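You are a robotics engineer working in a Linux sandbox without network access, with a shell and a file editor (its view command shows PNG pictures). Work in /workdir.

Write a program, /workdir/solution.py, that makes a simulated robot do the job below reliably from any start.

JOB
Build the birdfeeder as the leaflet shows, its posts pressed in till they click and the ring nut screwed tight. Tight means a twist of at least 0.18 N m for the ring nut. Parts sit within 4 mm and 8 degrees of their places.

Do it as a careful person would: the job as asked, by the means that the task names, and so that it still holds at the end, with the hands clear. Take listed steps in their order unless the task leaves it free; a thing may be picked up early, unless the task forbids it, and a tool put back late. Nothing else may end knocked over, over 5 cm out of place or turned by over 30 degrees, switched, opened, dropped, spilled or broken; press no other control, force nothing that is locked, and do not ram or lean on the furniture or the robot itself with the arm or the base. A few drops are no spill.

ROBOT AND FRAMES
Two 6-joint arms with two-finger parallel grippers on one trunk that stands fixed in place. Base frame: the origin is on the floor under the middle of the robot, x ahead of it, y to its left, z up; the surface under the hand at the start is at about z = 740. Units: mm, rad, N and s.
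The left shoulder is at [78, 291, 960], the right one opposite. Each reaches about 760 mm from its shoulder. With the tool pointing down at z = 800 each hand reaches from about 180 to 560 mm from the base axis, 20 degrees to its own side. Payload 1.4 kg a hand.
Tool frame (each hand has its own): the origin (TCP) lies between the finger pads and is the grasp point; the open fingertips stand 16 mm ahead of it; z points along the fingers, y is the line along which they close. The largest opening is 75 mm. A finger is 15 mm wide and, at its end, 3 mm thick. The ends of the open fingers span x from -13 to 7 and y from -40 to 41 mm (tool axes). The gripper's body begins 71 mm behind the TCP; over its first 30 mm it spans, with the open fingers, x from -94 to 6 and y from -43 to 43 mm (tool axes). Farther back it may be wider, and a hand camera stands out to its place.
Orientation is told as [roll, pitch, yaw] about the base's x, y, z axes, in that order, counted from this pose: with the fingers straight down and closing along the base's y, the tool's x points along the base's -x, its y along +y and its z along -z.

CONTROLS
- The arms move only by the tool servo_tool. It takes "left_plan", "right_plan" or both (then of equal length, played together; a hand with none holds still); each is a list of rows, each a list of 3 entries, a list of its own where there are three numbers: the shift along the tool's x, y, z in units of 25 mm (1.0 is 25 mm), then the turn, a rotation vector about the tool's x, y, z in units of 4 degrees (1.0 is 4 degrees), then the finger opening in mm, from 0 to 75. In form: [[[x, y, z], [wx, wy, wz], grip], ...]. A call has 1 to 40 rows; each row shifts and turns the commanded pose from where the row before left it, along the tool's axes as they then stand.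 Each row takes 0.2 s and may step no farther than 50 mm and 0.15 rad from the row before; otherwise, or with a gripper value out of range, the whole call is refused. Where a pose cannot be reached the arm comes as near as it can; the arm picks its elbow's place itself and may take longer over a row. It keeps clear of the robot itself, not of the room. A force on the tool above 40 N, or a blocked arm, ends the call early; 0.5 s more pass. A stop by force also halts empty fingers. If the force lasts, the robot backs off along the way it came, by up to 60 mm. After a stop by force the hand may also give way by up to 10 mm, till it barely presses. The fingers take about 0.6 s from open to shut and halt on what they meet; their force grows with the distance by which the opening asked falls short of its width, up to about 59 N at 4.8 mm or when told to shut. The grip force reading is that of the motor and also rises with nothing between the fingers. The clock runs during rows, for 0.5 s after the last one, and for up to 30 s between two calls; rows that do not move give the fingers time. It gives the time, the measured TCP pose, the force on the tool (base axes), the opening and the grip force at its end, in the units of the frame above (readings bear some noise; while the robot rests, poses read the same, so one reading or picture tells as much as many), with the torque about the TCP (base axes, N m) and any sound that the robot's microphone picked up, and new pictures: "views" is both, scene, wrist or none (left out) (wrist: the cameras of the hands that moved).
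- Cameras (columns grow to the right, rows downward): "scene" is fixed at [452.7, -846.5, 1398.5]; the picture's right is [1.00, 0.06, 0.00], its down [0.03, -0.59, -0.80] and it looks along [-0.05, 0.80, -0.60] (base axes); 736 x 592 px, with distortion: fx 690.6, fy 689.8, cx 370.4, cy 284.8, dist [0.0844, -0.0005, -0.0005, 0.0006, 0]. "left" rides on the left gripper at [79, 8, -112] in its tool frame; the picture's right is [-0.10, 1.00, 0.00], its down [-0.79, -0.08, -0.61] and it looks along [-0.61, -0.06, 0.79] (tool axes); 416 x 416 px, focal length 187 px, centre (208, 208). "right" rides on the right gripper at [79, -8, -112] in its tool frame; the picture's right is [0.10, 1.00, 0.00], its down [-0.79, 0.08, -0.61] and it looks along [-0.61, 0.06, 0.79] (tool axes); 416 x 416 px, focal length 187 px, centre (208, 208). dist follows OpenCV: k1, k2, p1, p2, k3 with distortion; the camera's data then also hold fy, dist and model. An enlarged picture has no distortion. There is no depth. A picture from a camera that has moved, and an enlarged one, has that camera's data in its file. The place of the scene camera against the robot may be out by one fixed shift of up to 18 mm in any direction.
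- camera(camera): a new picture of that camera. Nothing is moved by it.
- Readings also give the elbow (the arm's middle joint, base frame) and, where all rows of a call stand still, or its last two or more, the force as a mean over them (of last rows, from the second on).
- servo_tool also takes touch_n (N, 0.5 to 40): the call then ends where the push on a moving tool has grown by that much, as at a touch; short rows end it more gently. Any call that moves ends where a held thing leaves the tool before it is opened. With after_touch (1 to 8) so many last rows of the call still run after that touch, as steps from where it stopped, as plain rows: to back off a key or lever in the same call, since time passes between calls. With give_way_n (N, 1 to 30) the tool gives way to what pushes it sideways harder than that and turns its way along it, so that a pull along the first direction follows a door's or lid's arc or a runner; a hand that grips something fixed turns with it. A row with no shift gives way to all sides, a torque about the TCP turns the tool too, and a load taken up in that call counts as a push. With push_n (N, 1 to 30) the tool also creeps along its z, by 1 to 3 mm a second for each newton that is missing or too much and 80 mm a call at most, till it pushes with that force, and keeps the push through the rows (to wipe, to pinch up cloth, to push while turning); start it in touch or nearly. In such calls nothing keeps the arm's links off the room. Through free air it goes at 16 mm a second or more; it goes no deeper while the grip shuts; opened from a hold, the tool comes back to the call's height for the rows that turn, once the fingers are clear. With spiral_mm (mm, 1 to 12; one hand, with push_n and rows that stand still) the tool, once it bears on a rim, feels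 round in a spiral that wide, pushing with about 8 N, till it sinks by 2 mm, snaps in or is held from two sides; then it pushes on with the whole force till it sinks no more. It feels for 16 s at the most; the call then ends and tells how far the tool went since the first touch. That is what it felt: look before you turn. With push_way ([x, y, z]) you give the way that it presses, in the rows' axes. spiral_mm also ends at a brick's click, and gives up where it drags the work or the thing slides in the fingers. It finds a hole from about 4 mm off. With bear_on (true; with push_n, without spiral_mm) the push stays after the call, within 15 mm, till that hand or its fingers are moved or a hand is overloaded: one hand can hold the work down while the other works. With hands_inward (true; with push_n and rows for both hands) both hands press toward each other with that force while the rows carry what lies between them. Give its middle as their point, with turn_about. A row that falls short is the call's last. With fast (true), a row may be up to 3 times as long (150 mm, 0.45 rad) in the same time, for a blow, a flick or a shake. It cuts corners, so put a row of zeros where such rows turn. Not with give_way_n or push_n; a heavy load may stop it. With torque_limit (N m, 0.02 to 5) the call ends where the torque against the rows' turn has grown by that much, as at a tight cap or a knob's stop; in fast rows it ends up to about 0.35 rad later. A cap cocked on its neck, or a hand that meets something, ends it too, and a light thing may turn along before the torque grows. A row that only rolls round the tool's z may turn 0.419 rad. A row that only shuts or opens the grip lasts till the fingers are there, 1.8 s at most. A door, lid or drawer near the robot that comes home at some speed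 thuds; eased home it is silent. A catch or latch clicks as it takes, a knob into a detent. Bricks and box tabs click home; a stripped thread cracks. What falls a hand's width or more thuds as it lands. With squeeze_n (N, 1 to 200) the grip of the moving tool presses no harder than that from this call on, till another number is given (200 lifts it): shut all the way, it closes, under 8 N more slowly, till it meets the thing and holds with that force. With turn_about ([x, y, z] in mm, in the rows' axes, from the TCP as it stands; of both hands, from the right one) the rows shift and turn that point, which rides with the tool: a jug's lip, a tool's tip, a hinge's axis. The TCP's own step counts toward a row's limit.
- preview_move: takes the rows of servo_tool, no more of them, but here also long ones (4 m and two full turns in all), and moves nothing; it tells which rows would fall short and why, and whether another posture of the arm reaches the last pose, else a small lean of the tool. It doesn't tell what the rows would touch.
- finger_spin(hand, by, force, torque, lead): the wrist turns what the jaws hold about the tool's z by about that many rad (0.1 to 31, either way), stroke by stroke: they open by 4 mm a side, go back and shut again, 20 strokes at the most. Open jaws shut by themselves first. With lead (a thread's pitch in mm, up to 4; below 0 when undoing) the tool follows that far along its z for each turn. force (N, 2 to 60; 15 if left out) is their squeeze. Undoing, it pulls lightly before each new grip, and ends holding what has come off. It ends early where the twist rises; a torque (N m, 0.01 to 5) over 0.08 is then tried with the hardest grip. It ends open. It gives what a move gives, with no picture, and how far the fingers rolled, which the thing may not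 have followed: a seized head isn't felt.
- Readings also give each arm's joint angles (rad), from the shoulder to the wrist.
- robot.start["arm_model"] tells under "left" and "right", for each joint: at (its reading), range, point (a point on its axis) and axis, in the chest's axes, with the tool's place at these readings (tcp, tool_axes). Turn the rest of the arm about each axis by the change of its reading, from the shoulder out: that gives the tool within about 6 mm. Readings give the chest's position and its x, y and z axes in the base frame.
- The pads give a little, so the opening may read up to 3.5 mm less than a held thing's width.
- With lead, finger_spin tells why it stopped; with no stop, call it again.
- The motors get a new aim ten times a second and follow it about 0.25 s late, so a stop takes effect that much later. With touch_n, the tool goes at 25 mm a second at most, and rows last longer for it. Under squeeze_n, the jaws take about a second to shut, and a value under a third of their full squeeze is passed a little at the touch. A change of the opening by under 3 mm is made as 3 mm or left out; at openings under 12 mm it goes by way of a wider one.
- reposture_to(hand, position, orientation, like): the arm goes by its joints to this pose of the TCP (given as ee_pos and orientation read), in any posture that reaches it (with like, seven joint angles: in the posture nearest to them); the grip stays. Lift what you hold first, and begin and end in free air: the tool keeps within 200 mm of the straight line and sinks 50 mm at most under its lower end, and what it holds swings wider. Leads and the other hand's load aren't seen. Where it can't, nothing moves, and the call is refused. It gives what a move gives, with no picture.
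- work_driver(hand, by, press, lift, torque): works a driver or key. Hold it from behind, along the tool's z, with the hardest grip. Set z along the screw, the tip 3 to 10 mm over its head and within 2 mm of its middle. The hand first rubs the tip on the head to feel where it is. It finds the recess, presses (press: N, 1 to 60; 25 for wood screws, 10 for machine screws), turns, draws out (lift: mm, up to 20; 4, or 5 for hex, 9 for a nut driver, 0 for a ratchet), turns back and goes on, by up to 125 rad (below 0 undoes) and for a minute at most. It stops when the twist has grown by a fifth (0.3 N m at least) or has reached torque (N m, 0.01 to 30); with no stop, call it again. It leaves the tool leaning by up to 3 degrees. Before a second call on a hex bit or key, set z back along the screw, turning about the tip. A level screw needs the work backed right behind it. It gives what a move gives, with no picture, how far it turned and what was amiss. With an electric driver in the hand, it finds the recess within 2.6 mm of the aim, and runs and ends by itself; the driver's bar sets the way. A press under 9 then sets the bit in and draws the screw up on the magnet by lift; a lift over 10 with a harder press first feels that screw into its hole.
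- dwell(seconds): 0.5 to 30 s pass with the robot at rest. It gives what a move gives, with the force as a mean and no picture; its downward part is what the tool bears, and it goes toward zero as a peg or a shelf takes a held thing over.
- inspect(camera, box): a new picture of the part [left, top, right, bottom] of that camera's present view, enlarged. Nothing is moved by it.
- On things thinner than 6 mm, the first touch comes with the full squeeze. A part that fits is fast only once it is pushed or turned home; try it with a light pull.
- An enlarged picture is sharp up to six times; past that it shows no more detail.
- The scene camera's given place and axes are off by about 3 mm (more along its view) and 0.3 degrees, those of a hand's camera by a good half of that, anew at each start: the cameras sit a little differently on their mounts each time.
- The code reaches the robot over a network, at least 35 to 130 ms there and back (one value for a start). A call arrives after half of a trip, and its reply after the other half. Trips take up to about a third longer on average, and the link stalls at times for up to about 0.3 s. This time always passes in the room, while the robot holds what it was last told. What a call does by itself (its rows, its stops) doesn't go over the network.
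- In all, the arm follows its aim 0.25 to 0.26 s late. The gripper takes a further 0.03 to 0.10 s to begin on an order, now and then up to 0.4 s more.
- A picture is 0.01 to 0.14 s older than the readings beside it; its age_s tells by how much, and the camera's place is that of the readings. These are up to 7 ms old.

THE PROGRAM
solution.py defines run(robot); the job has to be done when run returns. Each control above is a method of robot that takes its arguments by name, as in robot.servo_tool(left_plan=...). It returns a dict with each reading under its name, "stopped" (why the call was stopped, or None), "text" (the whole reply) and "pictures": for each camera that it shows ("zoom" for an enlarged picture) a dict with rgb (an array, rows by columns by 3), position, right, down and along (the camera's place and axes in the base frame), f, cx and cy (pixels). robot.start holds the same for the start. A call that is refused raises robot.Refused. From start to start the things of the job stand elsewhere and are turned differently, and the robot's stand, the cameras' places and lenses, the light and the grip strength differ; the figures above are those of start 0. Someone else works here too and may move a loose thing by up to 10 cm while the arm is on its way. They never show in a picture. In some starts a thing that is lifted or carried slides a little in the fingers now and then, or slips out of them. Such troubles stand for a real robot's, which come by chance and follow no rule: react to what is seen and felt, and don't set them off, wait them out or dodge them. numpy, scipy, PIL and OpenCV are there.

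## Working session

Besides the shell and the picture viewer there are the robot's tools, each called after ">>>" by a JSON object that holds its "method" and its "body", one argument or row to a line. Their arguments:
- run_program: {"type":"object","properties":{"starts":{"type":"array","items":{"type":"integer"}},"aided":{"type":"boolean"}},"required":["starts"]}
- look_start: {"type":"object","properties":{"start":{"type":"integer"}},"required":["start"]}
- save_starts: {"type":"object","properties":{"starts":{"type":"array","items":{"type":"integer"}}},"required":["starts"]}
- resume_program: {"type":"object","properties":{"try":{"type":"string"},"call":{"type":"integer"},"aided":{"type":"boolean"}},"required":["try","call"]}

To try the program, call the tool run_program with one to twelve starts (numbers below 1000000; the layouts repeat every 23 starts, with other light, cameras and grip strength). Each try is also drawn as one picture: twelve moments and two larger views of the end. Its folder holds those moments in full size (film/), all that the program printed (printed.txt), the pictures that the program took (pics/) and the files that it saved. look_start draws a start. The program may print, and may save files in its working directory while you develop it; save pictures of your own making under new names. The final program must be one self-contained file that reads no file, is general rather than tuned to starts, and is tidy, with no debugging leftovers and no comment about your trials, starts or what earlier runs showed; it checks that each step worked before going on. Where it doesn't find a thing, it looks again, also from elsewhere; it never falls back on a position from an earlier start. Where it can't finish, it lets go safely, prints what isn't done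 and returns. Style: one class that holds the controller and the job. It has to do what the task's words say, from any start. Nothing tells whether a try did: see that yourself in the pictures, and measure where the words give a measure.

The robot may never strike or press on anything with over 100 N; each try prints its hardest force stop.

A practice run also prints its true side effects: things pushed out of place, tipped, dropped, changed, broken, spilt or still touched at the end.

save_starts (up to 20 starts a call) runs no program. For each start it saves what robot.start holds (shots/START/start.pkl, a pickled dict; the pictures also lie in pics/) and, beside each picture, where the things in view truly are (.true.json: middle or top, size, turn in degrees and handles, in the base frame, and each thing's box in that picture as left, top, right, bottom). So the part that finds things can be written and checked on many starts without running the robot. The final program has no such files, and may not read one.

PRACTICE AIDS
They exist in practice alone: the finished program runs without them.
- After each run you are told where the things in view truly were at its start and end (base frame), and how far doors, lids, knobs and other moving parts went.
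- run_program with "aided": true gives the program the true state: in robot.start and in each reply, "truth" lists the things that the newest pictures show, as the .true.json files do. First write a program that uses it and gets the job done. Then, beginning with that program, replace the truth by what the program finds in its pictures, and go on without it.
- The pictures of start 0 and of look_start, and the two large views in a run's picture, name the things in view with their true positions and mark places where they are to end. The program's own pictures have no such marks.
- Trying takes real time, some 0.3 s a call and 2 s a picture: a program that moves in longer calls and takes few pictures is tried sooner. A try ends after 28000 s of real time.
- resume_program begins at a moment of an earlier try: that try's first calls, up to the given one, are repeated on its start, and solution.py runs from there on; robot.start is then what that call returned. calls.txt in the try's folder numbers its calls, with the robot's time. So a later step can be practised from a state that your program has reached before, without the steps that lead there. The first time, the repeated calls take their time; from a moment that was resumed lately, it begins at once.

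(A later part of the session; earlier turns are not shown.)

View /workdir/pics/m0.png

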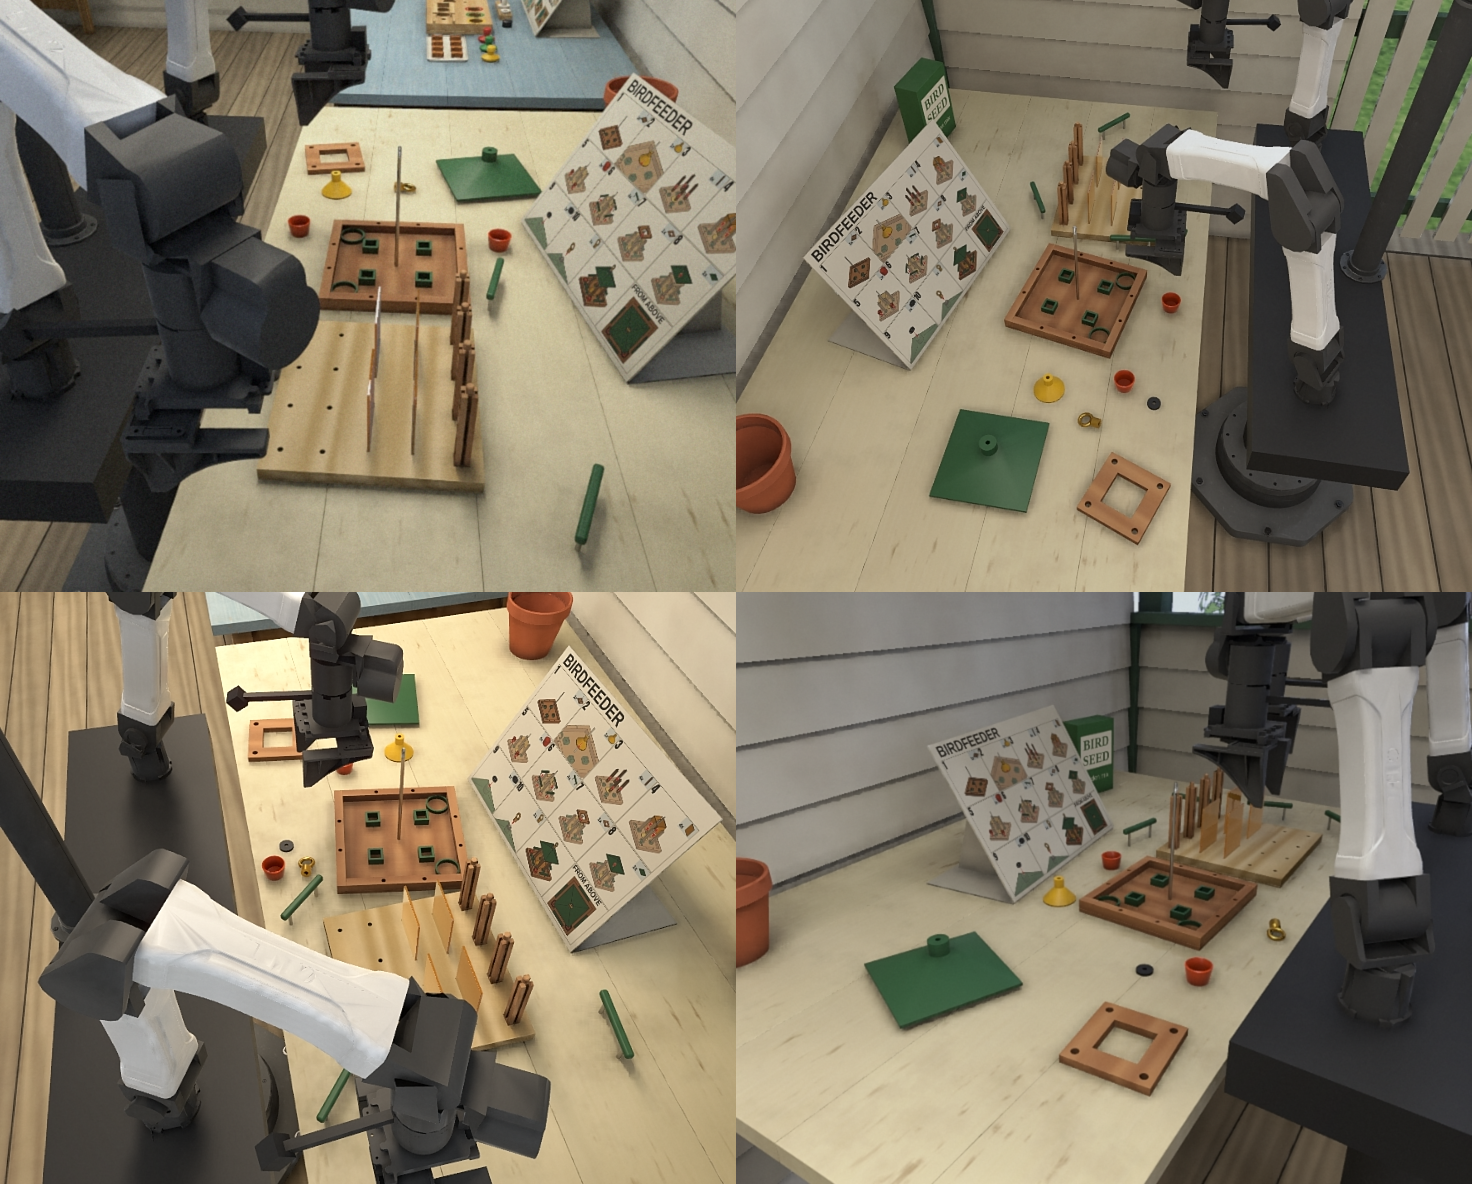

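View /workdir/pics/m1.png

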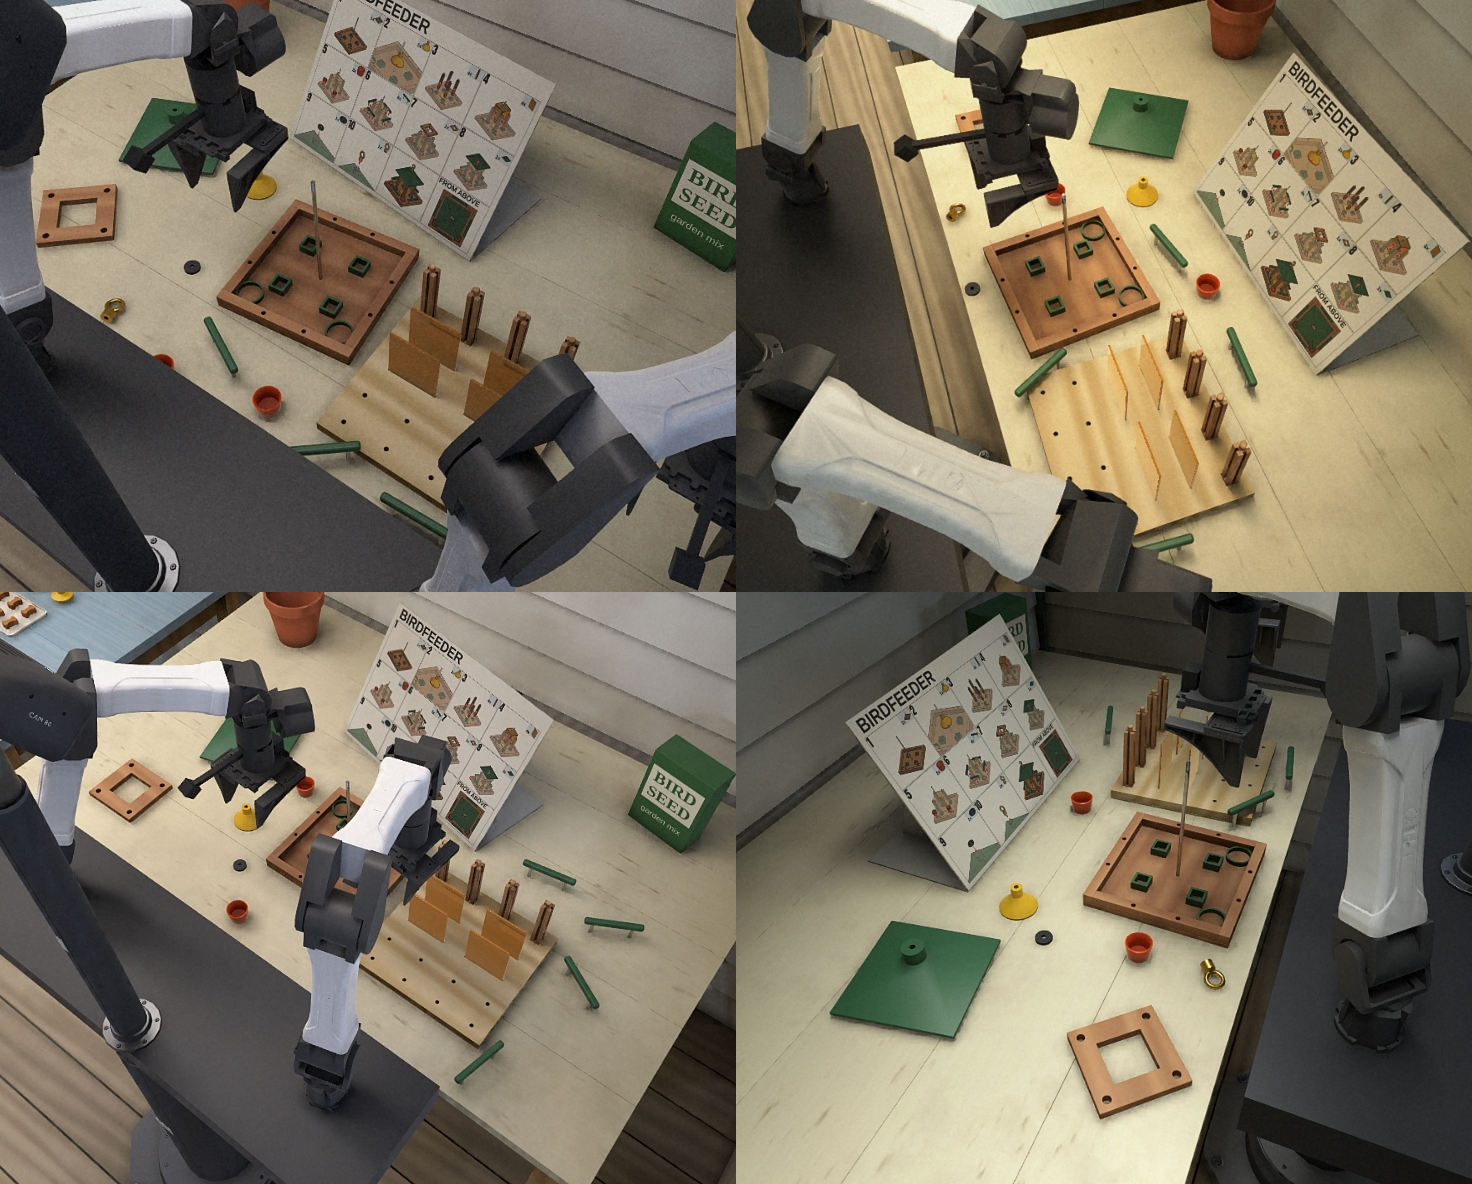

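View /workdir/pics/m2.png

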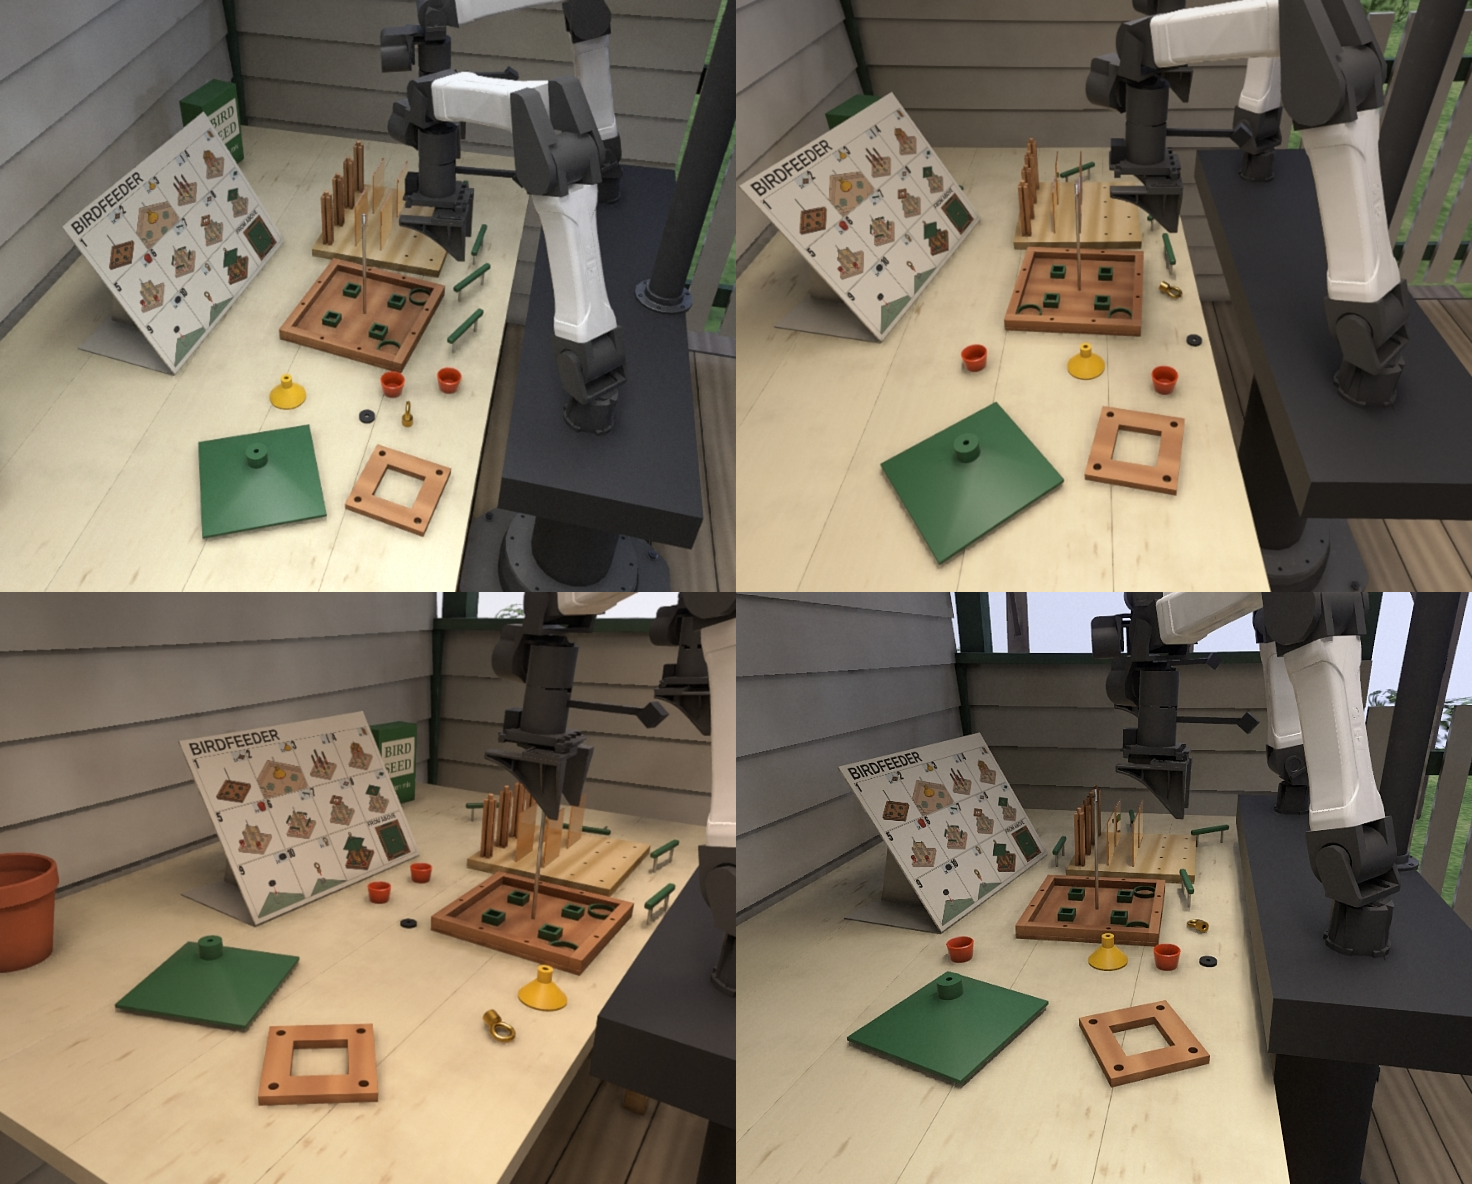

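```bash
cd /workdir; ls -R runs/003_start1; cat runs/003_start1/calls.txt
```

```text
runs/003_start1:
calls.txt
film
film.png
pics
printed.txt
solution.py

runs/003_start1/film:
00_0s.png
01_0s.png
02_0s.png
03_0s.png
04_0s.png
05_0s.png
06_1s.png
07_1s.png
08_1s.png
09_1s.png
10_1s.png
11_1s.png

runs/003_start1/pics:
000_left.json
000_left.png
000_right.json
000_right.png
000_scene.json
000_scene.png
001_zoom.json
001_zoom.png
002_zoom.json
002_zoom.png
003_zoom.json
003_zoom.png
004_zoom.json
004_zoom.png
005_zoom.json
005_zoom.png
006_zoom.json
006_zoom.png
007_zoom.json
007_zoom.png
008_zoom.json
008_zoom.png
009_zoom.json
009_zoom.png
010_zoom.json
010_zoom.png
011_zoom.json
011_zoom.png
1 0.1 s inspect
2 0.2 s inspect
3 0.2 s inspect
4 0.3 s inspect
5 0.4 s inspect
6 0.5 s inspect
7 0.6 s inspect
8 0.7 s inspect
9 0.8 s inspect
10 0.9 s inspect
11 1.0 s inspect
```

View /workdir/runs/003_start1/pics/007_zoom.png

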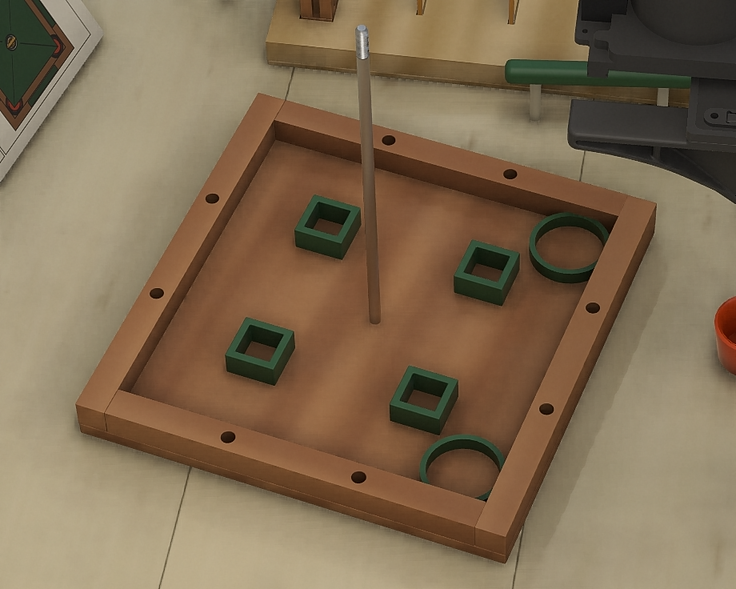

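```bash
cd /workdir; cat > solution.py <<'E'
import numpy as np
from PIL import Image
def run(robot):
    bs=[]
    for y in (0,75,150,200):
        for x in (290,380,460):
            bs.append([x,y,x+120,y+96])
    bs+=[[400,250,520,346],[370,290,490,386],[220,220,340,316],[290,270,410,366],[80,250,200,346],[180,310,300,406],[30,170,150,266],[110,85,230,181]]
    for i,b in enumerate(bs):
        r=robot.inspect(camera='scene',box=b)
E
```

```text
(no output)
```

>>> {"method": "run_program", "body": {
  "starts": [4]
}}

```text
start 4: the program ran to its end; ended at 2 s after 20 calls; force stops 0; side effects: none; picture: runs/004_start4/film.png
truly, at the start (base frame, mm): birdfeeder base middle [453.0, 140.0, 851.0], turned -83.0 degrees; seed cone middle [556.0, 351.0, 761.0], turned -43.0 degrees; amber pane middle [423.0, -83.0, 798.0], turned -90.0 degrees; bird perch middle [211.0, -45.0, 761.0], turned -50.0 degrees; amber pane middle [423.0, -207.0, 798.0], turned -90.0 degrees; bird perch middle [207.0, -196.0, 761.0], turned 93.0 degrees; amber pane middle [371.0, -83.0, 798.0], turned -90.0 degrees; bird perch middle [259.0, 170.0, 761.0], turned -116.0 degrees; amber pane middle [371.0, -207.0, 798.0], turned -90.0 degrees; bird perch middle [335.0, -326.0, 761.0], turned -20.0 degrees; jelly cup middle [187.0, 223.0, 753.0], turned -131.0 degrees; jelly cup middle [233.0, 65.0, 753.0], turned -65.0 degrees; top frame middle [332.0, 550.0, 746.0], turned -47.0 degrees; birdfeeder roof middle [571.0, 544.0, 773.0], turned -156.0 degrees; roof washer middle [358.0, 324.0, 742.0], turned 63.0 degrees; corner post middle [480.0, -40.0, 812.0], turned -90.0 degrees
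truly, at the end (base frame, mm): birdfeeder base middle [453.0, 140.0, 851.0], turned -83.0 degrees; seed cone middle [556.0, 351.0, 761.0], turned -43.0 degrees; amber pane middle [423.0, -83.0, 798.0], turned -90.0 degrees; bird perch middle [211.0, -45.0, 761.0], turned -50.0 degrees; amber pane middle [423.0, -207.0, 798.0], turned -90.0 degrees; bird perch middle [207.0, -196.0, 761.0], turned 93.0 degrees; amber pane middle [371.0, -83.0, 798.0], turned -90.0 degrees; bird perch middle [259.0, 170.0, 761.0], turned -116.0 degrees; amber pane middle [371.0, -207.0, 798.0], turned -90.0 degrees; bird perch middle [335.0, -326.0, 761.0], turned -20.0 degrees; jelly cup middle [187.0, 223.0, 753.0], turned -131.0 degrees; jelly cup middle [233.0, 65.0, 753.0], turned -65.0 degrees; top frame middle [332.0, 550.0, 746.0], turned -47.0 degrees; birdfeeder roof middle [571.0, 544.0, 773.0], turned -156.0 degrees; roof washer middle [358.0, 324.0, 742.0], turned 63.0 degrees; corner post middle [480.0, -40.0, 812.0], turned -90.0 degrees
```

```bash
cd /workdir; cat > /tmp/leaf.py <<'E'
import json, numpy as np, cv2
d='runs/004_start4/pics/'
S=5
W,H=736*S,592*S
j0=json.load(open(d+'000_scene.json'))
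can=np.zeros((H,W,3),np.uint8)
for i in range(1,13):
    j=json.load(open(d+f'{i:03d}_zoom.json')); im=cv2.imread(d+f'{i:03d}_zoom.png')
    k=j0['f']*S/j['f']
    M=np.array([[k,0,j0['cx']*S-k*j['cx']],[0,k,j0['cy']*S+100-k*j['cy']]])
    w=cv2.warpAffine(im,M,(W,H),flags=cv2.INTER_AREA); m=cv2.warpAffine(np.ones(im.shape[:2],np.uint8),M,(W,H),flags=cv2.INTER_NEAREST)>0
    m=cv2.erode(m.astype(np.uint8),np.ones((3,3)))>0
    can[m]=w[m]
cv2.imwrite('pics/leaf.png',can[50:1450,1400:2900])
E
python3 /tmp/leaf.py
```

```text
(no output)
```

View /workdir/pics/leaf.png

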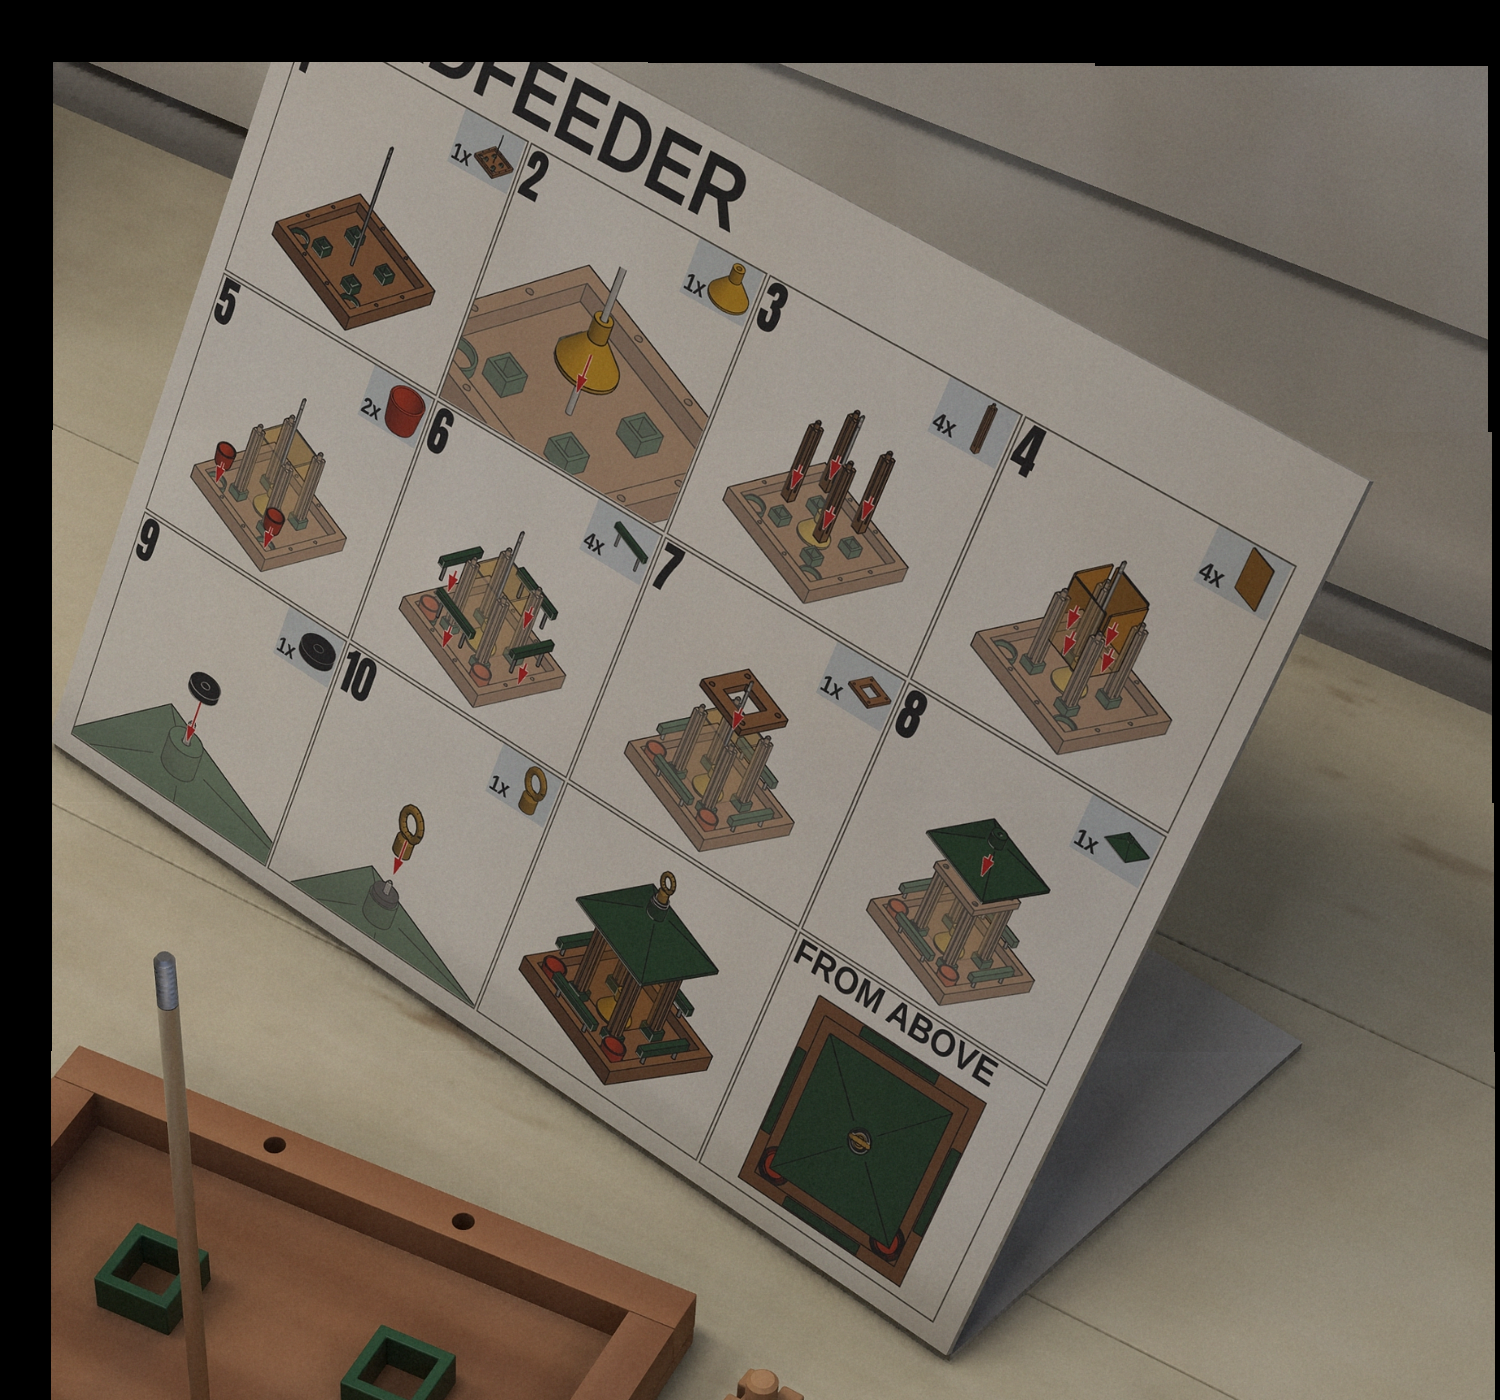

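```bash
cd /workdir; cat > mont.py <<'E'
import sys, cv2, numpy as np
def mont(files,out,cols=2,size=None):
    ims=[cv2.imread(f) if isinstance(f,str) else f for f in files]
    if size: ims=[cv2.resize(i,(size,int(i.shape[0]*size/i.shape[1])),interpolation=cv2.INTER_AREA) for i in ims]
    h=max(i.shape[0] for i in ims); w=max(i.shape[1] for i in ims)
    rows=(len(ims)+cols-1)//cols
    can=np.zeros((rows*h,cols*w,3),np.uint8)
    for k,i in enumerate(ims):
        can[(k//cols)*h:(k//cols)*h+i.shape[0],(k%cols)*w:(k%cols)*w+i.shape[1]]=i
    cv2.imwrite(out,can)
if __name__=='__main__':
    mont(sys.argv[4:],sys.argv[1],int(sys.argv[2]),int(sys.argv[3]) or None)
E
d=runs/004_start4/pics; python3 mont.py pics/a.png 2 0 $d/013_zoom.png $d/014_zoom.png $d/017_zoom.png $d/018_zoom.png; d=runs/003_start1/pics;  python3 mont.py pics/b.png 2 0 $d/008_zoom.png $d/009_zoom.png $d/010_zoom.png $d/011_zoom.png
```

```text
(no output)
```

View /workdir/pics/a.png

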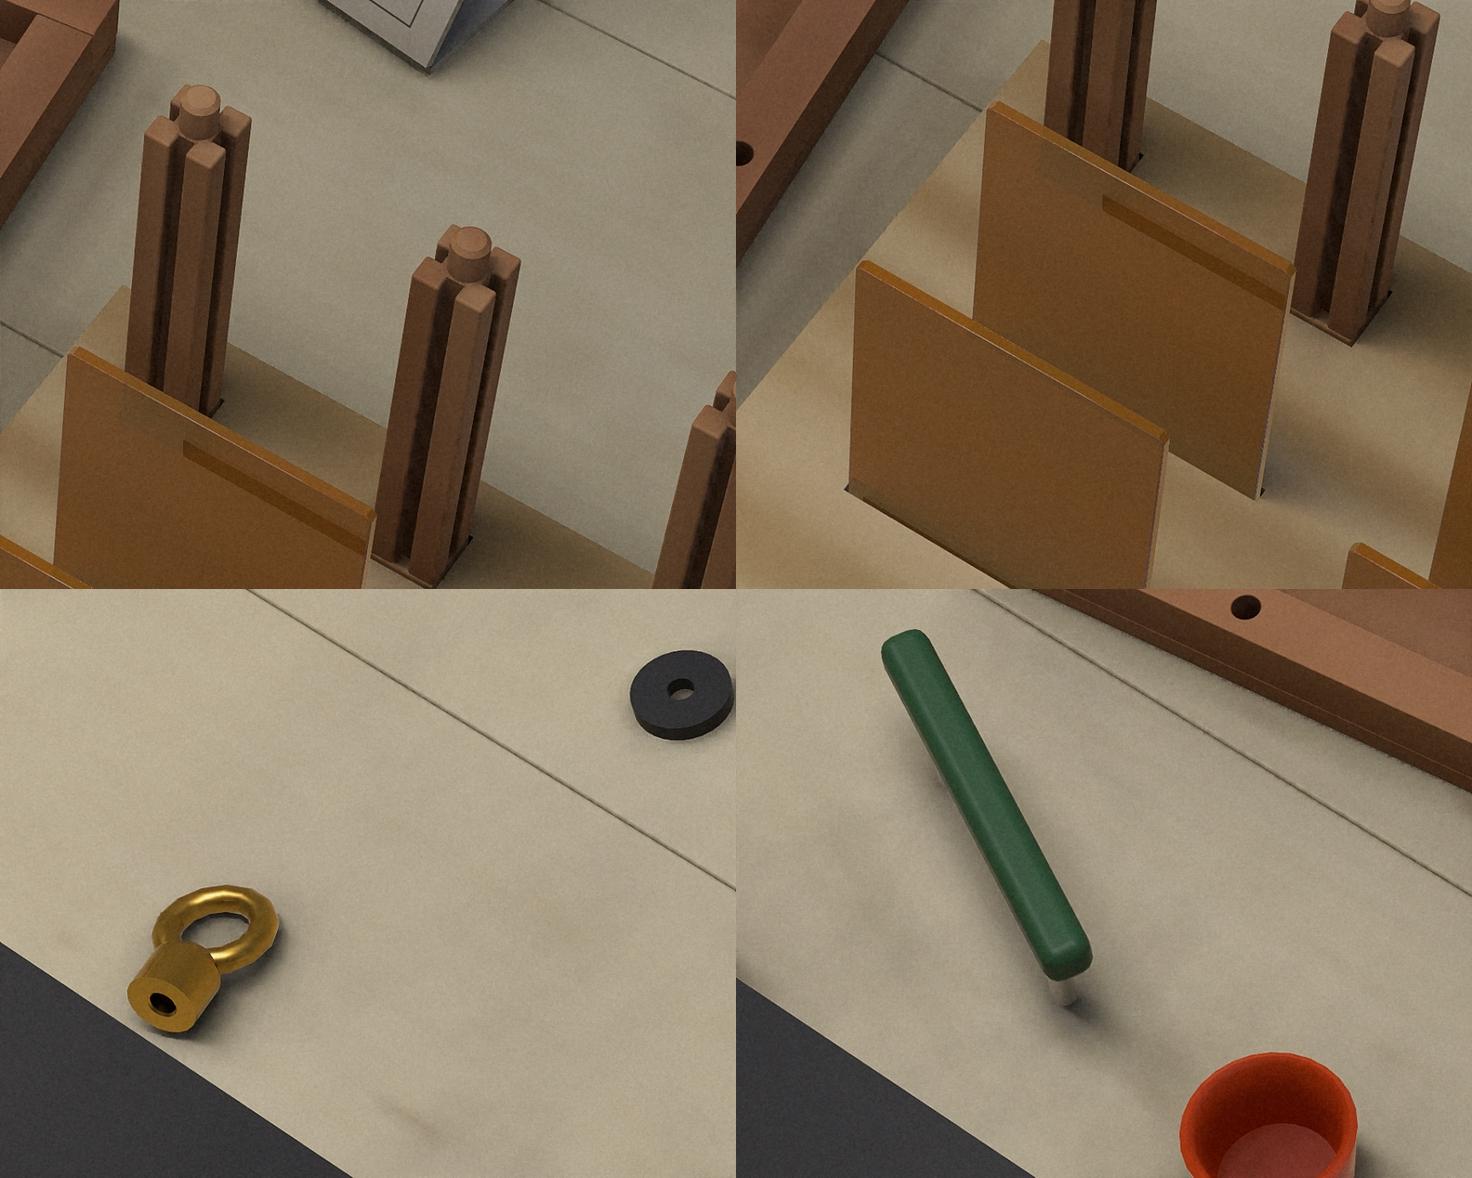

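View /workdir/pics/b.png

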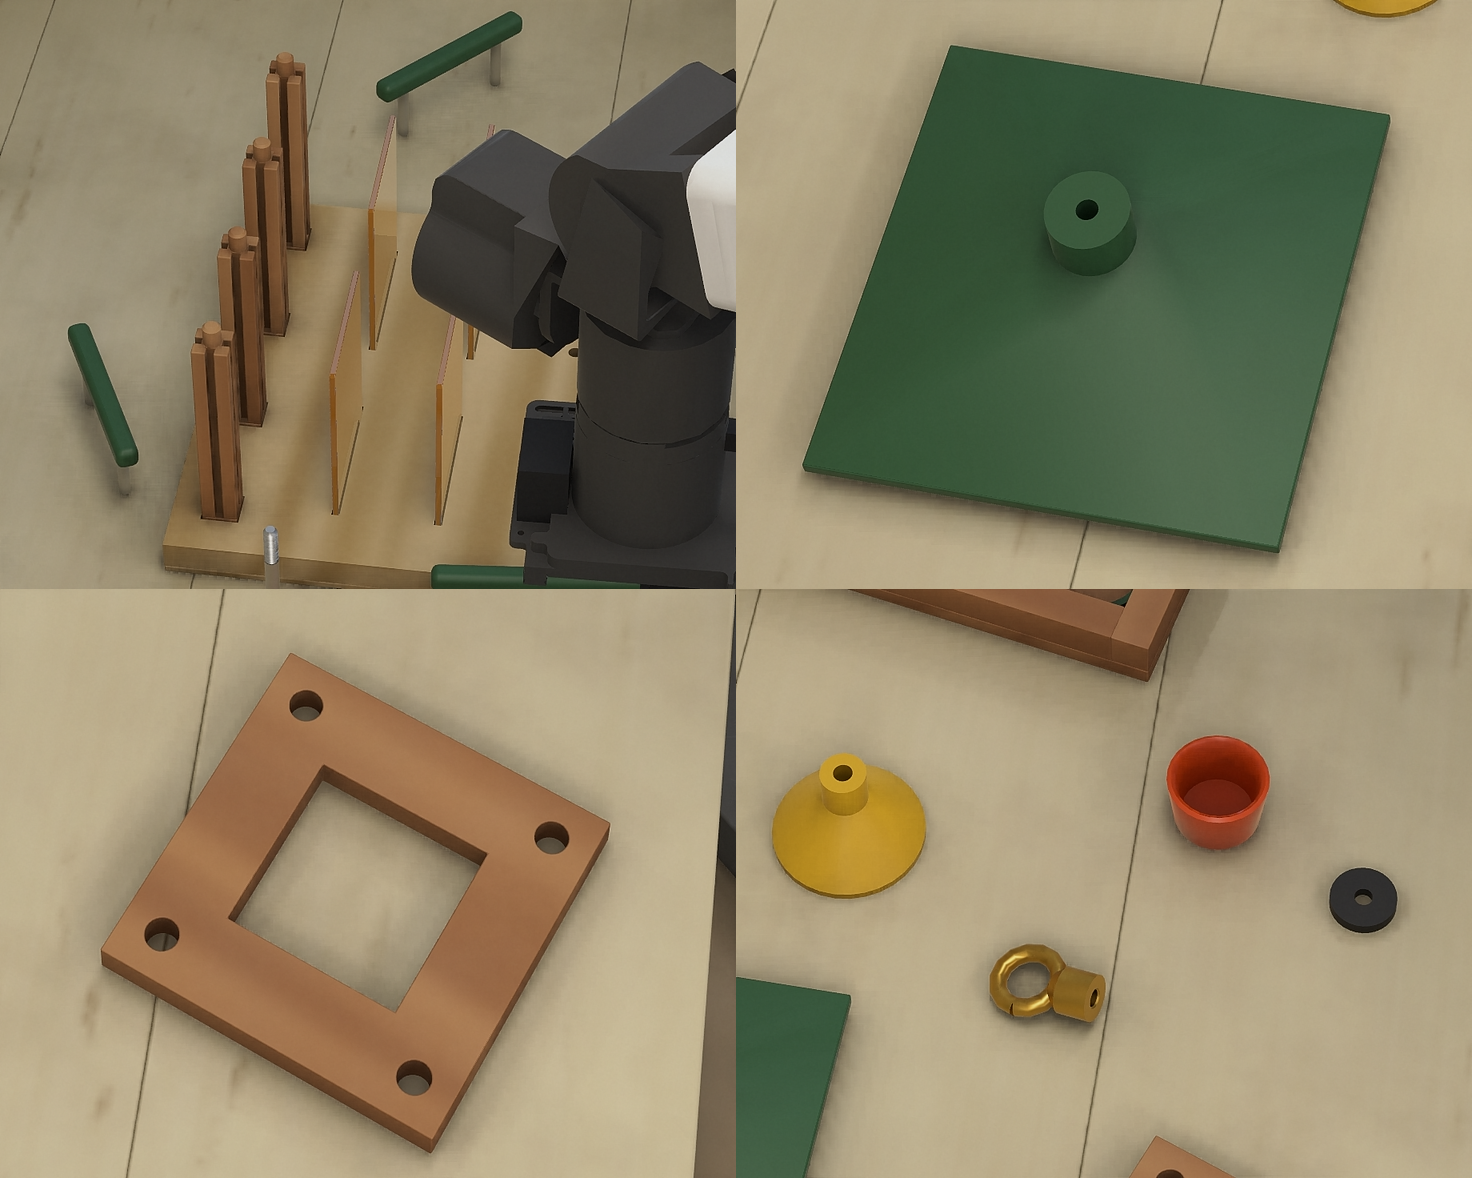

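```bash
cd /workdir; python3 -c "
import json
for i in range(12):
    d=json.load(open(f'shots/{i}/pics/000_scene.true.json'))['things']
    print(i,' | '.join('%s %d,%d y%d%s'%(x['name'].split()[-1],x['centre'][0],x['centre'][1],x['yaw'],' T%d'%x['tilt'] if x['tilt'] else '') for x in d))
    if i in (0,5,9): print({x['name']:x['size'] for x in d})
"
cat > solution.py <<'E'
import numpy as np, time
def run(robot):
    print(robot.start.keys())
    print(robot.start.get('truth'))
    r=robot.inspect(camera='left',box=[120,100,260,240]); print(r['text'], r.keys(), {k:(v if k!='rgb' else v.shape) for k,v in r['pictures']['zoom'].items()})
    r=robot.inspect(camera='left',box=[0,0,416,416]); print(r['text'], {k:(v if k!='rgb' else v.shape) for k,v in r['pictures']['zoom'].items()})
    r=robot.inspect(camera='left',box=[0,0,416,200]); print(r['text'], {k:(v if k!='rgb' else v.shape) for k,v in r['pictures']['zoom'].items()})
    r=robot.camera(camera='left'); print(r['text'],r.keys())
    r=robot.servo_tool(left_plan=[[[0,0,-1],[0,0,0],20]]*2,views='wrist'); print(r['text'],r.keys()); print(r.get('truth'))
    r=robot.preview_move(left_plan=[[[-20,0,0],[0,0,0],20]]); print(r['text'],r.keys())
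    r=robot.preview_move(left_plan=[[[-1,0,0],[0,0,0],20]]); print(r['text'],r.keys())
    r=robot.dwell(seconds=0.5); print(r['text'])
E
```

```text
0 base 435,100 y-90 | cone 310,356 y91 | pane 468,-137 y-91 | perch 251,-178 y-146 | pane 467,-261 y-91 | perch 589,35 y-104 | pane 416,-137 y-91 | perch 252,0 y-43 | pane 415,-261 y-91 | perch 654,-365 y-112 | cup 609,178 y144 | cup 259,202 y-123 | frame 291,491 y-169 | roof 606,424 y-77 | washer 252,98 y177 | post 526,-95 y-91
{'birdfeeder base': [230.0, 230.0, 222.0], 'seed cone': [60.0, 57.0, 42.0], 'amber pane': [79.0, 3.0, 108.0], 'bird perch': [104.0, 12.0, 43.0], 'jelly cup': [40.0, 38.0, 26.0], 'top frame': [118.0, 118.0, 12.0], 'birdfeeder roof': [170.0, 170.0, 66.0], 'roof washer': [26.0, 25.0, 5.0], 'corner post': [18.0, 18.0, 136.0]}
1 base 513,71 y-102 | cone 531,294 y-78 | pane 523,-183 y-90 | perch 415,-94 y-174 | pane 523,-307 y-90 | perch 513,-497 y49 | pane 471,-183 y-90 | perch 651,-195 y116 | pane 471,-307 y-90 | perch 315,-86 y-103 | cup 318,60 y82 | cup 390,266 y48 | frame 362,489 y-22 | roof 603,452 y88 | washer 329,297 y50 | post 580,-140 y-90
2 base 464,138 y79 | cone 528,373 y-154 | pane 473,-83 y-90 | perch 262,-297 y49 | pane 473,-207 y-90 | perch 665,-298 y84 | pane 421,-83 y-90 | perch 261,-111 y-34 | pane 421,-207 y-90 | perch 268,27 y42 | cup 233,116 y2 | cup 408,349 y-97 | frame 293,463 y171 | roof 526,541 y-102 | washer 263,173 y-168 | post 530,-40 y-90
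3 base 440,4 y178 | cone 614,95 y-104 | pane 473,-233 y-90 | perch 627,-221 y79 | pane 473,-357 y-90 | perch 617,-455 y180 | pane 421,-233 y-90 | perch 442,-510 y17 | pane 421,-357 y-90 | perch 275,-488 y140 | cup 609,-74 y143 | cup 298,194 y105 | frame 311,375 y95 | roof 607,387 y65 | washer 372,216 y47 | post 530,-190 y-90
4 base 453,140 y-83 | cone 556,351 y-43 | pane 423,-83 y-90 | perch 211,-45 y-50 | pane 423,-207 y-90 | perch 207,-196 y93 | pane 371,-83 y-90 | perch 259,170 y-116 | pane 371,-207 y-90 | perch 335,-326 y-20 | cup 187,223 y-131 | cup 233,65 y-65 | frame 332,550 y-47 | roof 571,544 y-156 | washer 358,324 y63 | post 480,-40 y-90
5 base 430,62 y95 | cone 621,207 y-121 | pane 480,-178 y-91 | perch 607,53 y102 | pane 478,-302 y-91 | perch 629,-185 y-95 | pane 428,-178 y-91 | perch 331,-108 y28 | pane 426,-302 y-91 | perch 398,-402 y-5 | cup 643,-36 y-176 | cup 463,251 y58 | frame 395,468 y-90 | roof 685,387 y56 | washer 269,102 y79 | post 538,-136 y-91
{'birdfeeder base': [230.0, 230.0, 222.0], 'seed cone': [60.0, 57.0, 42.0], 'amber pane': [79.0, 3.0, 108.0], 'bird perch': [104.0, 12.0, 43.0], 'jelly cup': [40.0, 38.0, 26.0], 'top frame': [118.0, 118.0, 12.0], 'birdfeeder roof': [170.0, 170.0, 66.0], 'roof washer': [26.0, 25.0, 5.0], 'corner post': [18.0, 18.0, 136.0]}
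6 base 479,-10 y91 | cone 426,209 y-15 | pane 473,-233 y-90 | perch 630,-496 y118 | pane 473,-357 y-90 | perch 264,-448 y-13 | pane 421,-233 y-90 | perch 658,-347 y-81 | pane 421,-357 y-90 | perch 492,-507 y-121 | cup 554,166 y-107 | cup 244,68 y-40 | frame 333,448 y-90 | roof 589,342 y-164 | washer 330,144 y-100 | post 530,-190 y-90
7 base 350,23 y-91 | cone 559,175 y-175 | pane 453,-221 y-88 | perch 619,-354 y-72 | pane 458,-345 y-88 | perch 352,-356 y-88 | pane 401,-222 y-88 | perch 280,-174 y56 | pane 406,-346 y-88 | perch 242,-327 y-81 | cup 569,-94 y18 | cup 354,199 y-95 | frame 308,368 y133 | roof 618,351 y99 | washer 494,221 y118 | post 509,-176 y-88
8 base 450,31 y-98 | cone 521,257 y84 | pane 515,-195 y-92 | perch 273,-85 y61 | pane 510,-319 y-92 | perch 278,-211 y86 | pane 463,-193 y-92 | perch 263,55 y66 | pane 458,-317 y-92 | perch 329,-374 y101 | cup 271,173 y8 | cup 358,204 y-118 | frame 304,397 y-9 | roof 505,429 y-154 | washer 384,271 y107 | post 574,-154 y-92
9 base 418,-60 y175 | cone 404,134 y75 | pane 473,-283 y-90 | perch 431,-509 y41 | pane 473,-407 y-90 | perch 737,-428 y159 | pane 421,-283 y-90 | perch 247,-154 y-87 | pane 421,-407 y-90 | perch 249,-311 y57 | cup 286,180 y-159 | cup 577,127 y-162 | frame 334,298 y-12 | roof 548,335 y-142 | washer 226,76 y91 | post 530,-240 y-90
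{'birdfeeder base': [230.0, 230.0, 222.0], 'seed cone': [60.0, 57.0, 42.0], 'amber pane': [79.0, 3.0, 108.0], 'bird perch': [104.0, 12.0, 43.0], 'jelly cup': [40.0, 38.0, 26.0], 'top frame': [118.0, 118.0, 12.0], 'birdfeeder roof': [170.0, 170.0, 66.0], 'roof washer': [26.0, 25.0, 5.0], 'corner post': [18.0, 18.0, 136.0]}
10 base 364,47 y-92 | cone 273,245 y-45 | pane 473,-183 y-90 | perch 213,-82 y-97 | pane 473,-307 y-90 | perch 650,-405 y39 | pane 421,-183 y-90 | perch 258,-316 y80 | pane 421,-307 y-90 | perch 443,-466 y-177 T90 | cup 608,107 y29 | cup 595,-9 y57 | frame 420,509 y126 | roof 634,456 y-72 | washer 519,160 y99 | post 530,-140 y-90
11 base 415,9 y-89 | cone 369,177 y-167 | pane 428,-225 y-89 | perch 263,-76 y101 | pane 430,-349 y-89 | perch 544,-250 y92 | pane 376,-226 y-89 | perch 415,-504 y-79 | pane 378,-350 y-89 | perch 221,-413 y36 | cup 281,177 y175 | cup 590,200 y13 | frame 298,367 y-61 | roof 533,365 y-109 | washer 221,159 y-169 | post 484,-181 y-89
```

>>> {"method": "run_program", "body": {
  "starts": [1],
  "aided": true
}}

```text
start 1: the program ran to its end; ended at 3 s after 8 calls; force stops 0; side effects: none; picture: runs/005_start1/film.png
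truly, at the start (base frame, mm): birdfeeder base middle [513.0, 71.0, 851.0], turned -102.0 degrees; seed cone middle [531.0, 294.0, 761.0], turned -78.0 degrees; amber pane middle [523.0, -183.0, 798.0], turned -90.0 degrees; bird perch middle [415.0, -94.0, 761.0], turned -174.0 degrees; amber pane middle [523.0, -307.0, 798.0], turned -90.0 degrees; bird perch middle [513.0, -497.0, 761.0], turned 49.0 degrees; amber pane middle [471.0, -183.0, 798.0], turned -90.0 degrees; bird perch middle [651.0, -195.0, 761.0], turned 116.0 degrees; amber pane middle [471.0, -307.0, 798.0], turned -90.0 degrees; bird perch middle [315.0, -86.0, 761.0], turned -103.0 degrees; jelly cup middle [318.0, 60.0, 753.0], turned 82.0 degrees; jelly cup middle [390.0, 266.0, 753.0], turned 48.0 degrees; top frame middle [362.0, 489.0, 746.0], turned -22.0 degrees; birdfeeder roof middle [603.0, 452.0, 773.0], turned 88.0 degrees; roof washer middle [329.0, 297.0, 742.0], turned 50.0 degrees; corner post middle [580.0, -140.0, 812.0], turned -90.0 degrees
truly, at the end (base frame, mm): birdfeeder base middle [513.0, 71.0, 851.0], turned -102.0 degrees; seed cone middle [531.0, 294.0, 761.0], turned -78.0 degrees; amber pane middle [523.0, -183.0, 798.0], turned -90.0 degrees; bird perch middle [415.0, -94.0, 761.0], turned -174.0 degrees; amber pane middle [523.0, -307.0, 798.0], turned -90.0 degrees; bird perch middle [513.0, -497.0, 761.0], turned 49.0 degrees; amber pane middle [471.0, -183.0, 798.0], turned -90.0 degrees; bird perch middle [651.0, -195.0, 761.0], turned 116.0 degrees; amber pane middle [471.0, -307.0, 798.0], turned -90.0 degrees; bird perch middle [315.0, -86.0, 761.0], turned -103.0 degrees; jelly cup middle [318.0, 60.0, 753.0], turned 82.0 degrees; jelly cup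 middle [390.0, 266.0, 753.0], turned 48.0 degrees; top frame middle [362.0, 489.0, 746.0], turned -22.0 degrees; birdfeeder roof middle [603.0, 452.0, 773.0], turned 88.0 degrees; roof washer middle [329.0, 297.0, 742.0], turned 50.0 degrees; corner post middle [580.0, -140.0, 812.0], turned -90.0 degrees
re': [471.0, -183.0, 798.0], 'size': [79.0, 3.0, 108.0], 'yaw': -90.0, 'tilt': 0, 'foot_top_z': [744.0, 852.0]}, {'name': 'bird perch', 'centre': [651.0, -195.0, 761.0], 'size': [104.0, 12.0, 43.0], 'yaw': 116.0, 'tilt': 0, 'foot_top_z': [740.0, 783.0]}, {'name': 'amber pane', 'centre': [471.0, -307.0, 798.0], 'size': [79.0, 3.0, 108.0], 'yaw': -90.0, 'tilt': 0, 'foot_top_z': [744.0, 852.0]}, {'name': 'bird perch', 'centre': [315.0, -86.0, 761.0], 'size': [104.0, 12.0, 43.0], 'yaw': -103.0, 'tilt': 0, 'foot_top_z': [740.0, 783.0]}, {'name': 'jelly cup', 'centre': [318.0, 60.0, 753.0], 'size': [40.0, 38.0, 26.0], 'yaw': 82.0, 'tilt': 0, 'foot_top_z': [740.0, 766.0]}, {'name': 'jelly cup', 'centre': [390.0, 266.0, 753.0], 'size': [40.0, 38.0, 26.0], 'yaw': 48.0, 'tilt': 0, 'foot_top_z': [740.0, 766.0]}, {'name': 'top frame', 'centre': [362.0, 489.0, 746.0], 'size': [118.0, 118.0, 12.0], 'yaw': -22.0, 'tilt': 0, 'foot_top_z': [740.0, 752.0]}, {'name': 'birdfeeder roof', 'centre': [603.0, 452.0, 773.0], 'size': [170.0, 170.0, 66.0], 'yaw': 88.0, 'tilt': 0, 'foot_top_z': [740.0, 806.0]}, {'name': 'roof washer', 'centre': [329.0, 297.0, 742.0], 'size': [26.0, 25.0, 5.0], 'yaw': 50.0, 'tilt': 0, 'foot_top_z': [740.0, 745.0]}, {'name': 'corner post', 'centre': [580.0, -140.0, 812.0], 'size': [18.0, 18.0, 136.0], 'yaw': -90.0, 'tilt': 0, 'foot_top_z': [744.0, 880.0]}]
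left hand would fall short: row 1 (row 1: joint 4 at its end (1 is at the shoulder); short by 461.0 mm and 0.0 rad; no clear posture reaches the last pose from here) dict_keys(['stopped', 'text', 'left hand would fall short', 'truth', 'pictures'])
every row is in reach dict_keys(['stopped', 'text', 'every row is in reach', 'truth', 'pictures'])
t: 3.1
left_ee_pos: [314.6, 110.9, 1009.7]
left_orientation: [-0.01, -0.004, -0.007]
left_contact_force: [-2.1, 1.2, -0.8]
left_mean force: [-2.86, 1.98, -1.6]
left_torque: [-0.04, -0.03, 0.0]
left_width: 19.7
left_finger_force: 0.2
left_joint angles: [0.562, 0.318, 0.0, 1.337, 1.478, 1.564, 0.555]
left_elbow: [146.9, 245.0, 1211.1]
right_ee_pos: [251.1, -479.1, 959.1]
right_orientation: [-0.009, 0.002, -0.005]
right_contact_force: [0.4, -1.2, -0.3]
right_mean force: [0.28, -0.2, 0.13]
right_torque: [-0.02, 0.0, 0.04]
right_width: 74.9
right_finger_force: 0.1
right_joint angles: [-0.646, 0.089, 0.0, 1.815, 1.234, 1.578, -0.641]
right_elbow: [95.0, -325.9, 1223.0]
chest position: [0.0, -0.1, 960.1]
chest axes: [[1.0, 0.0, 0.0], [0.0, 1.0, 0.0], [0.0, 0.0, 1.0]]
```

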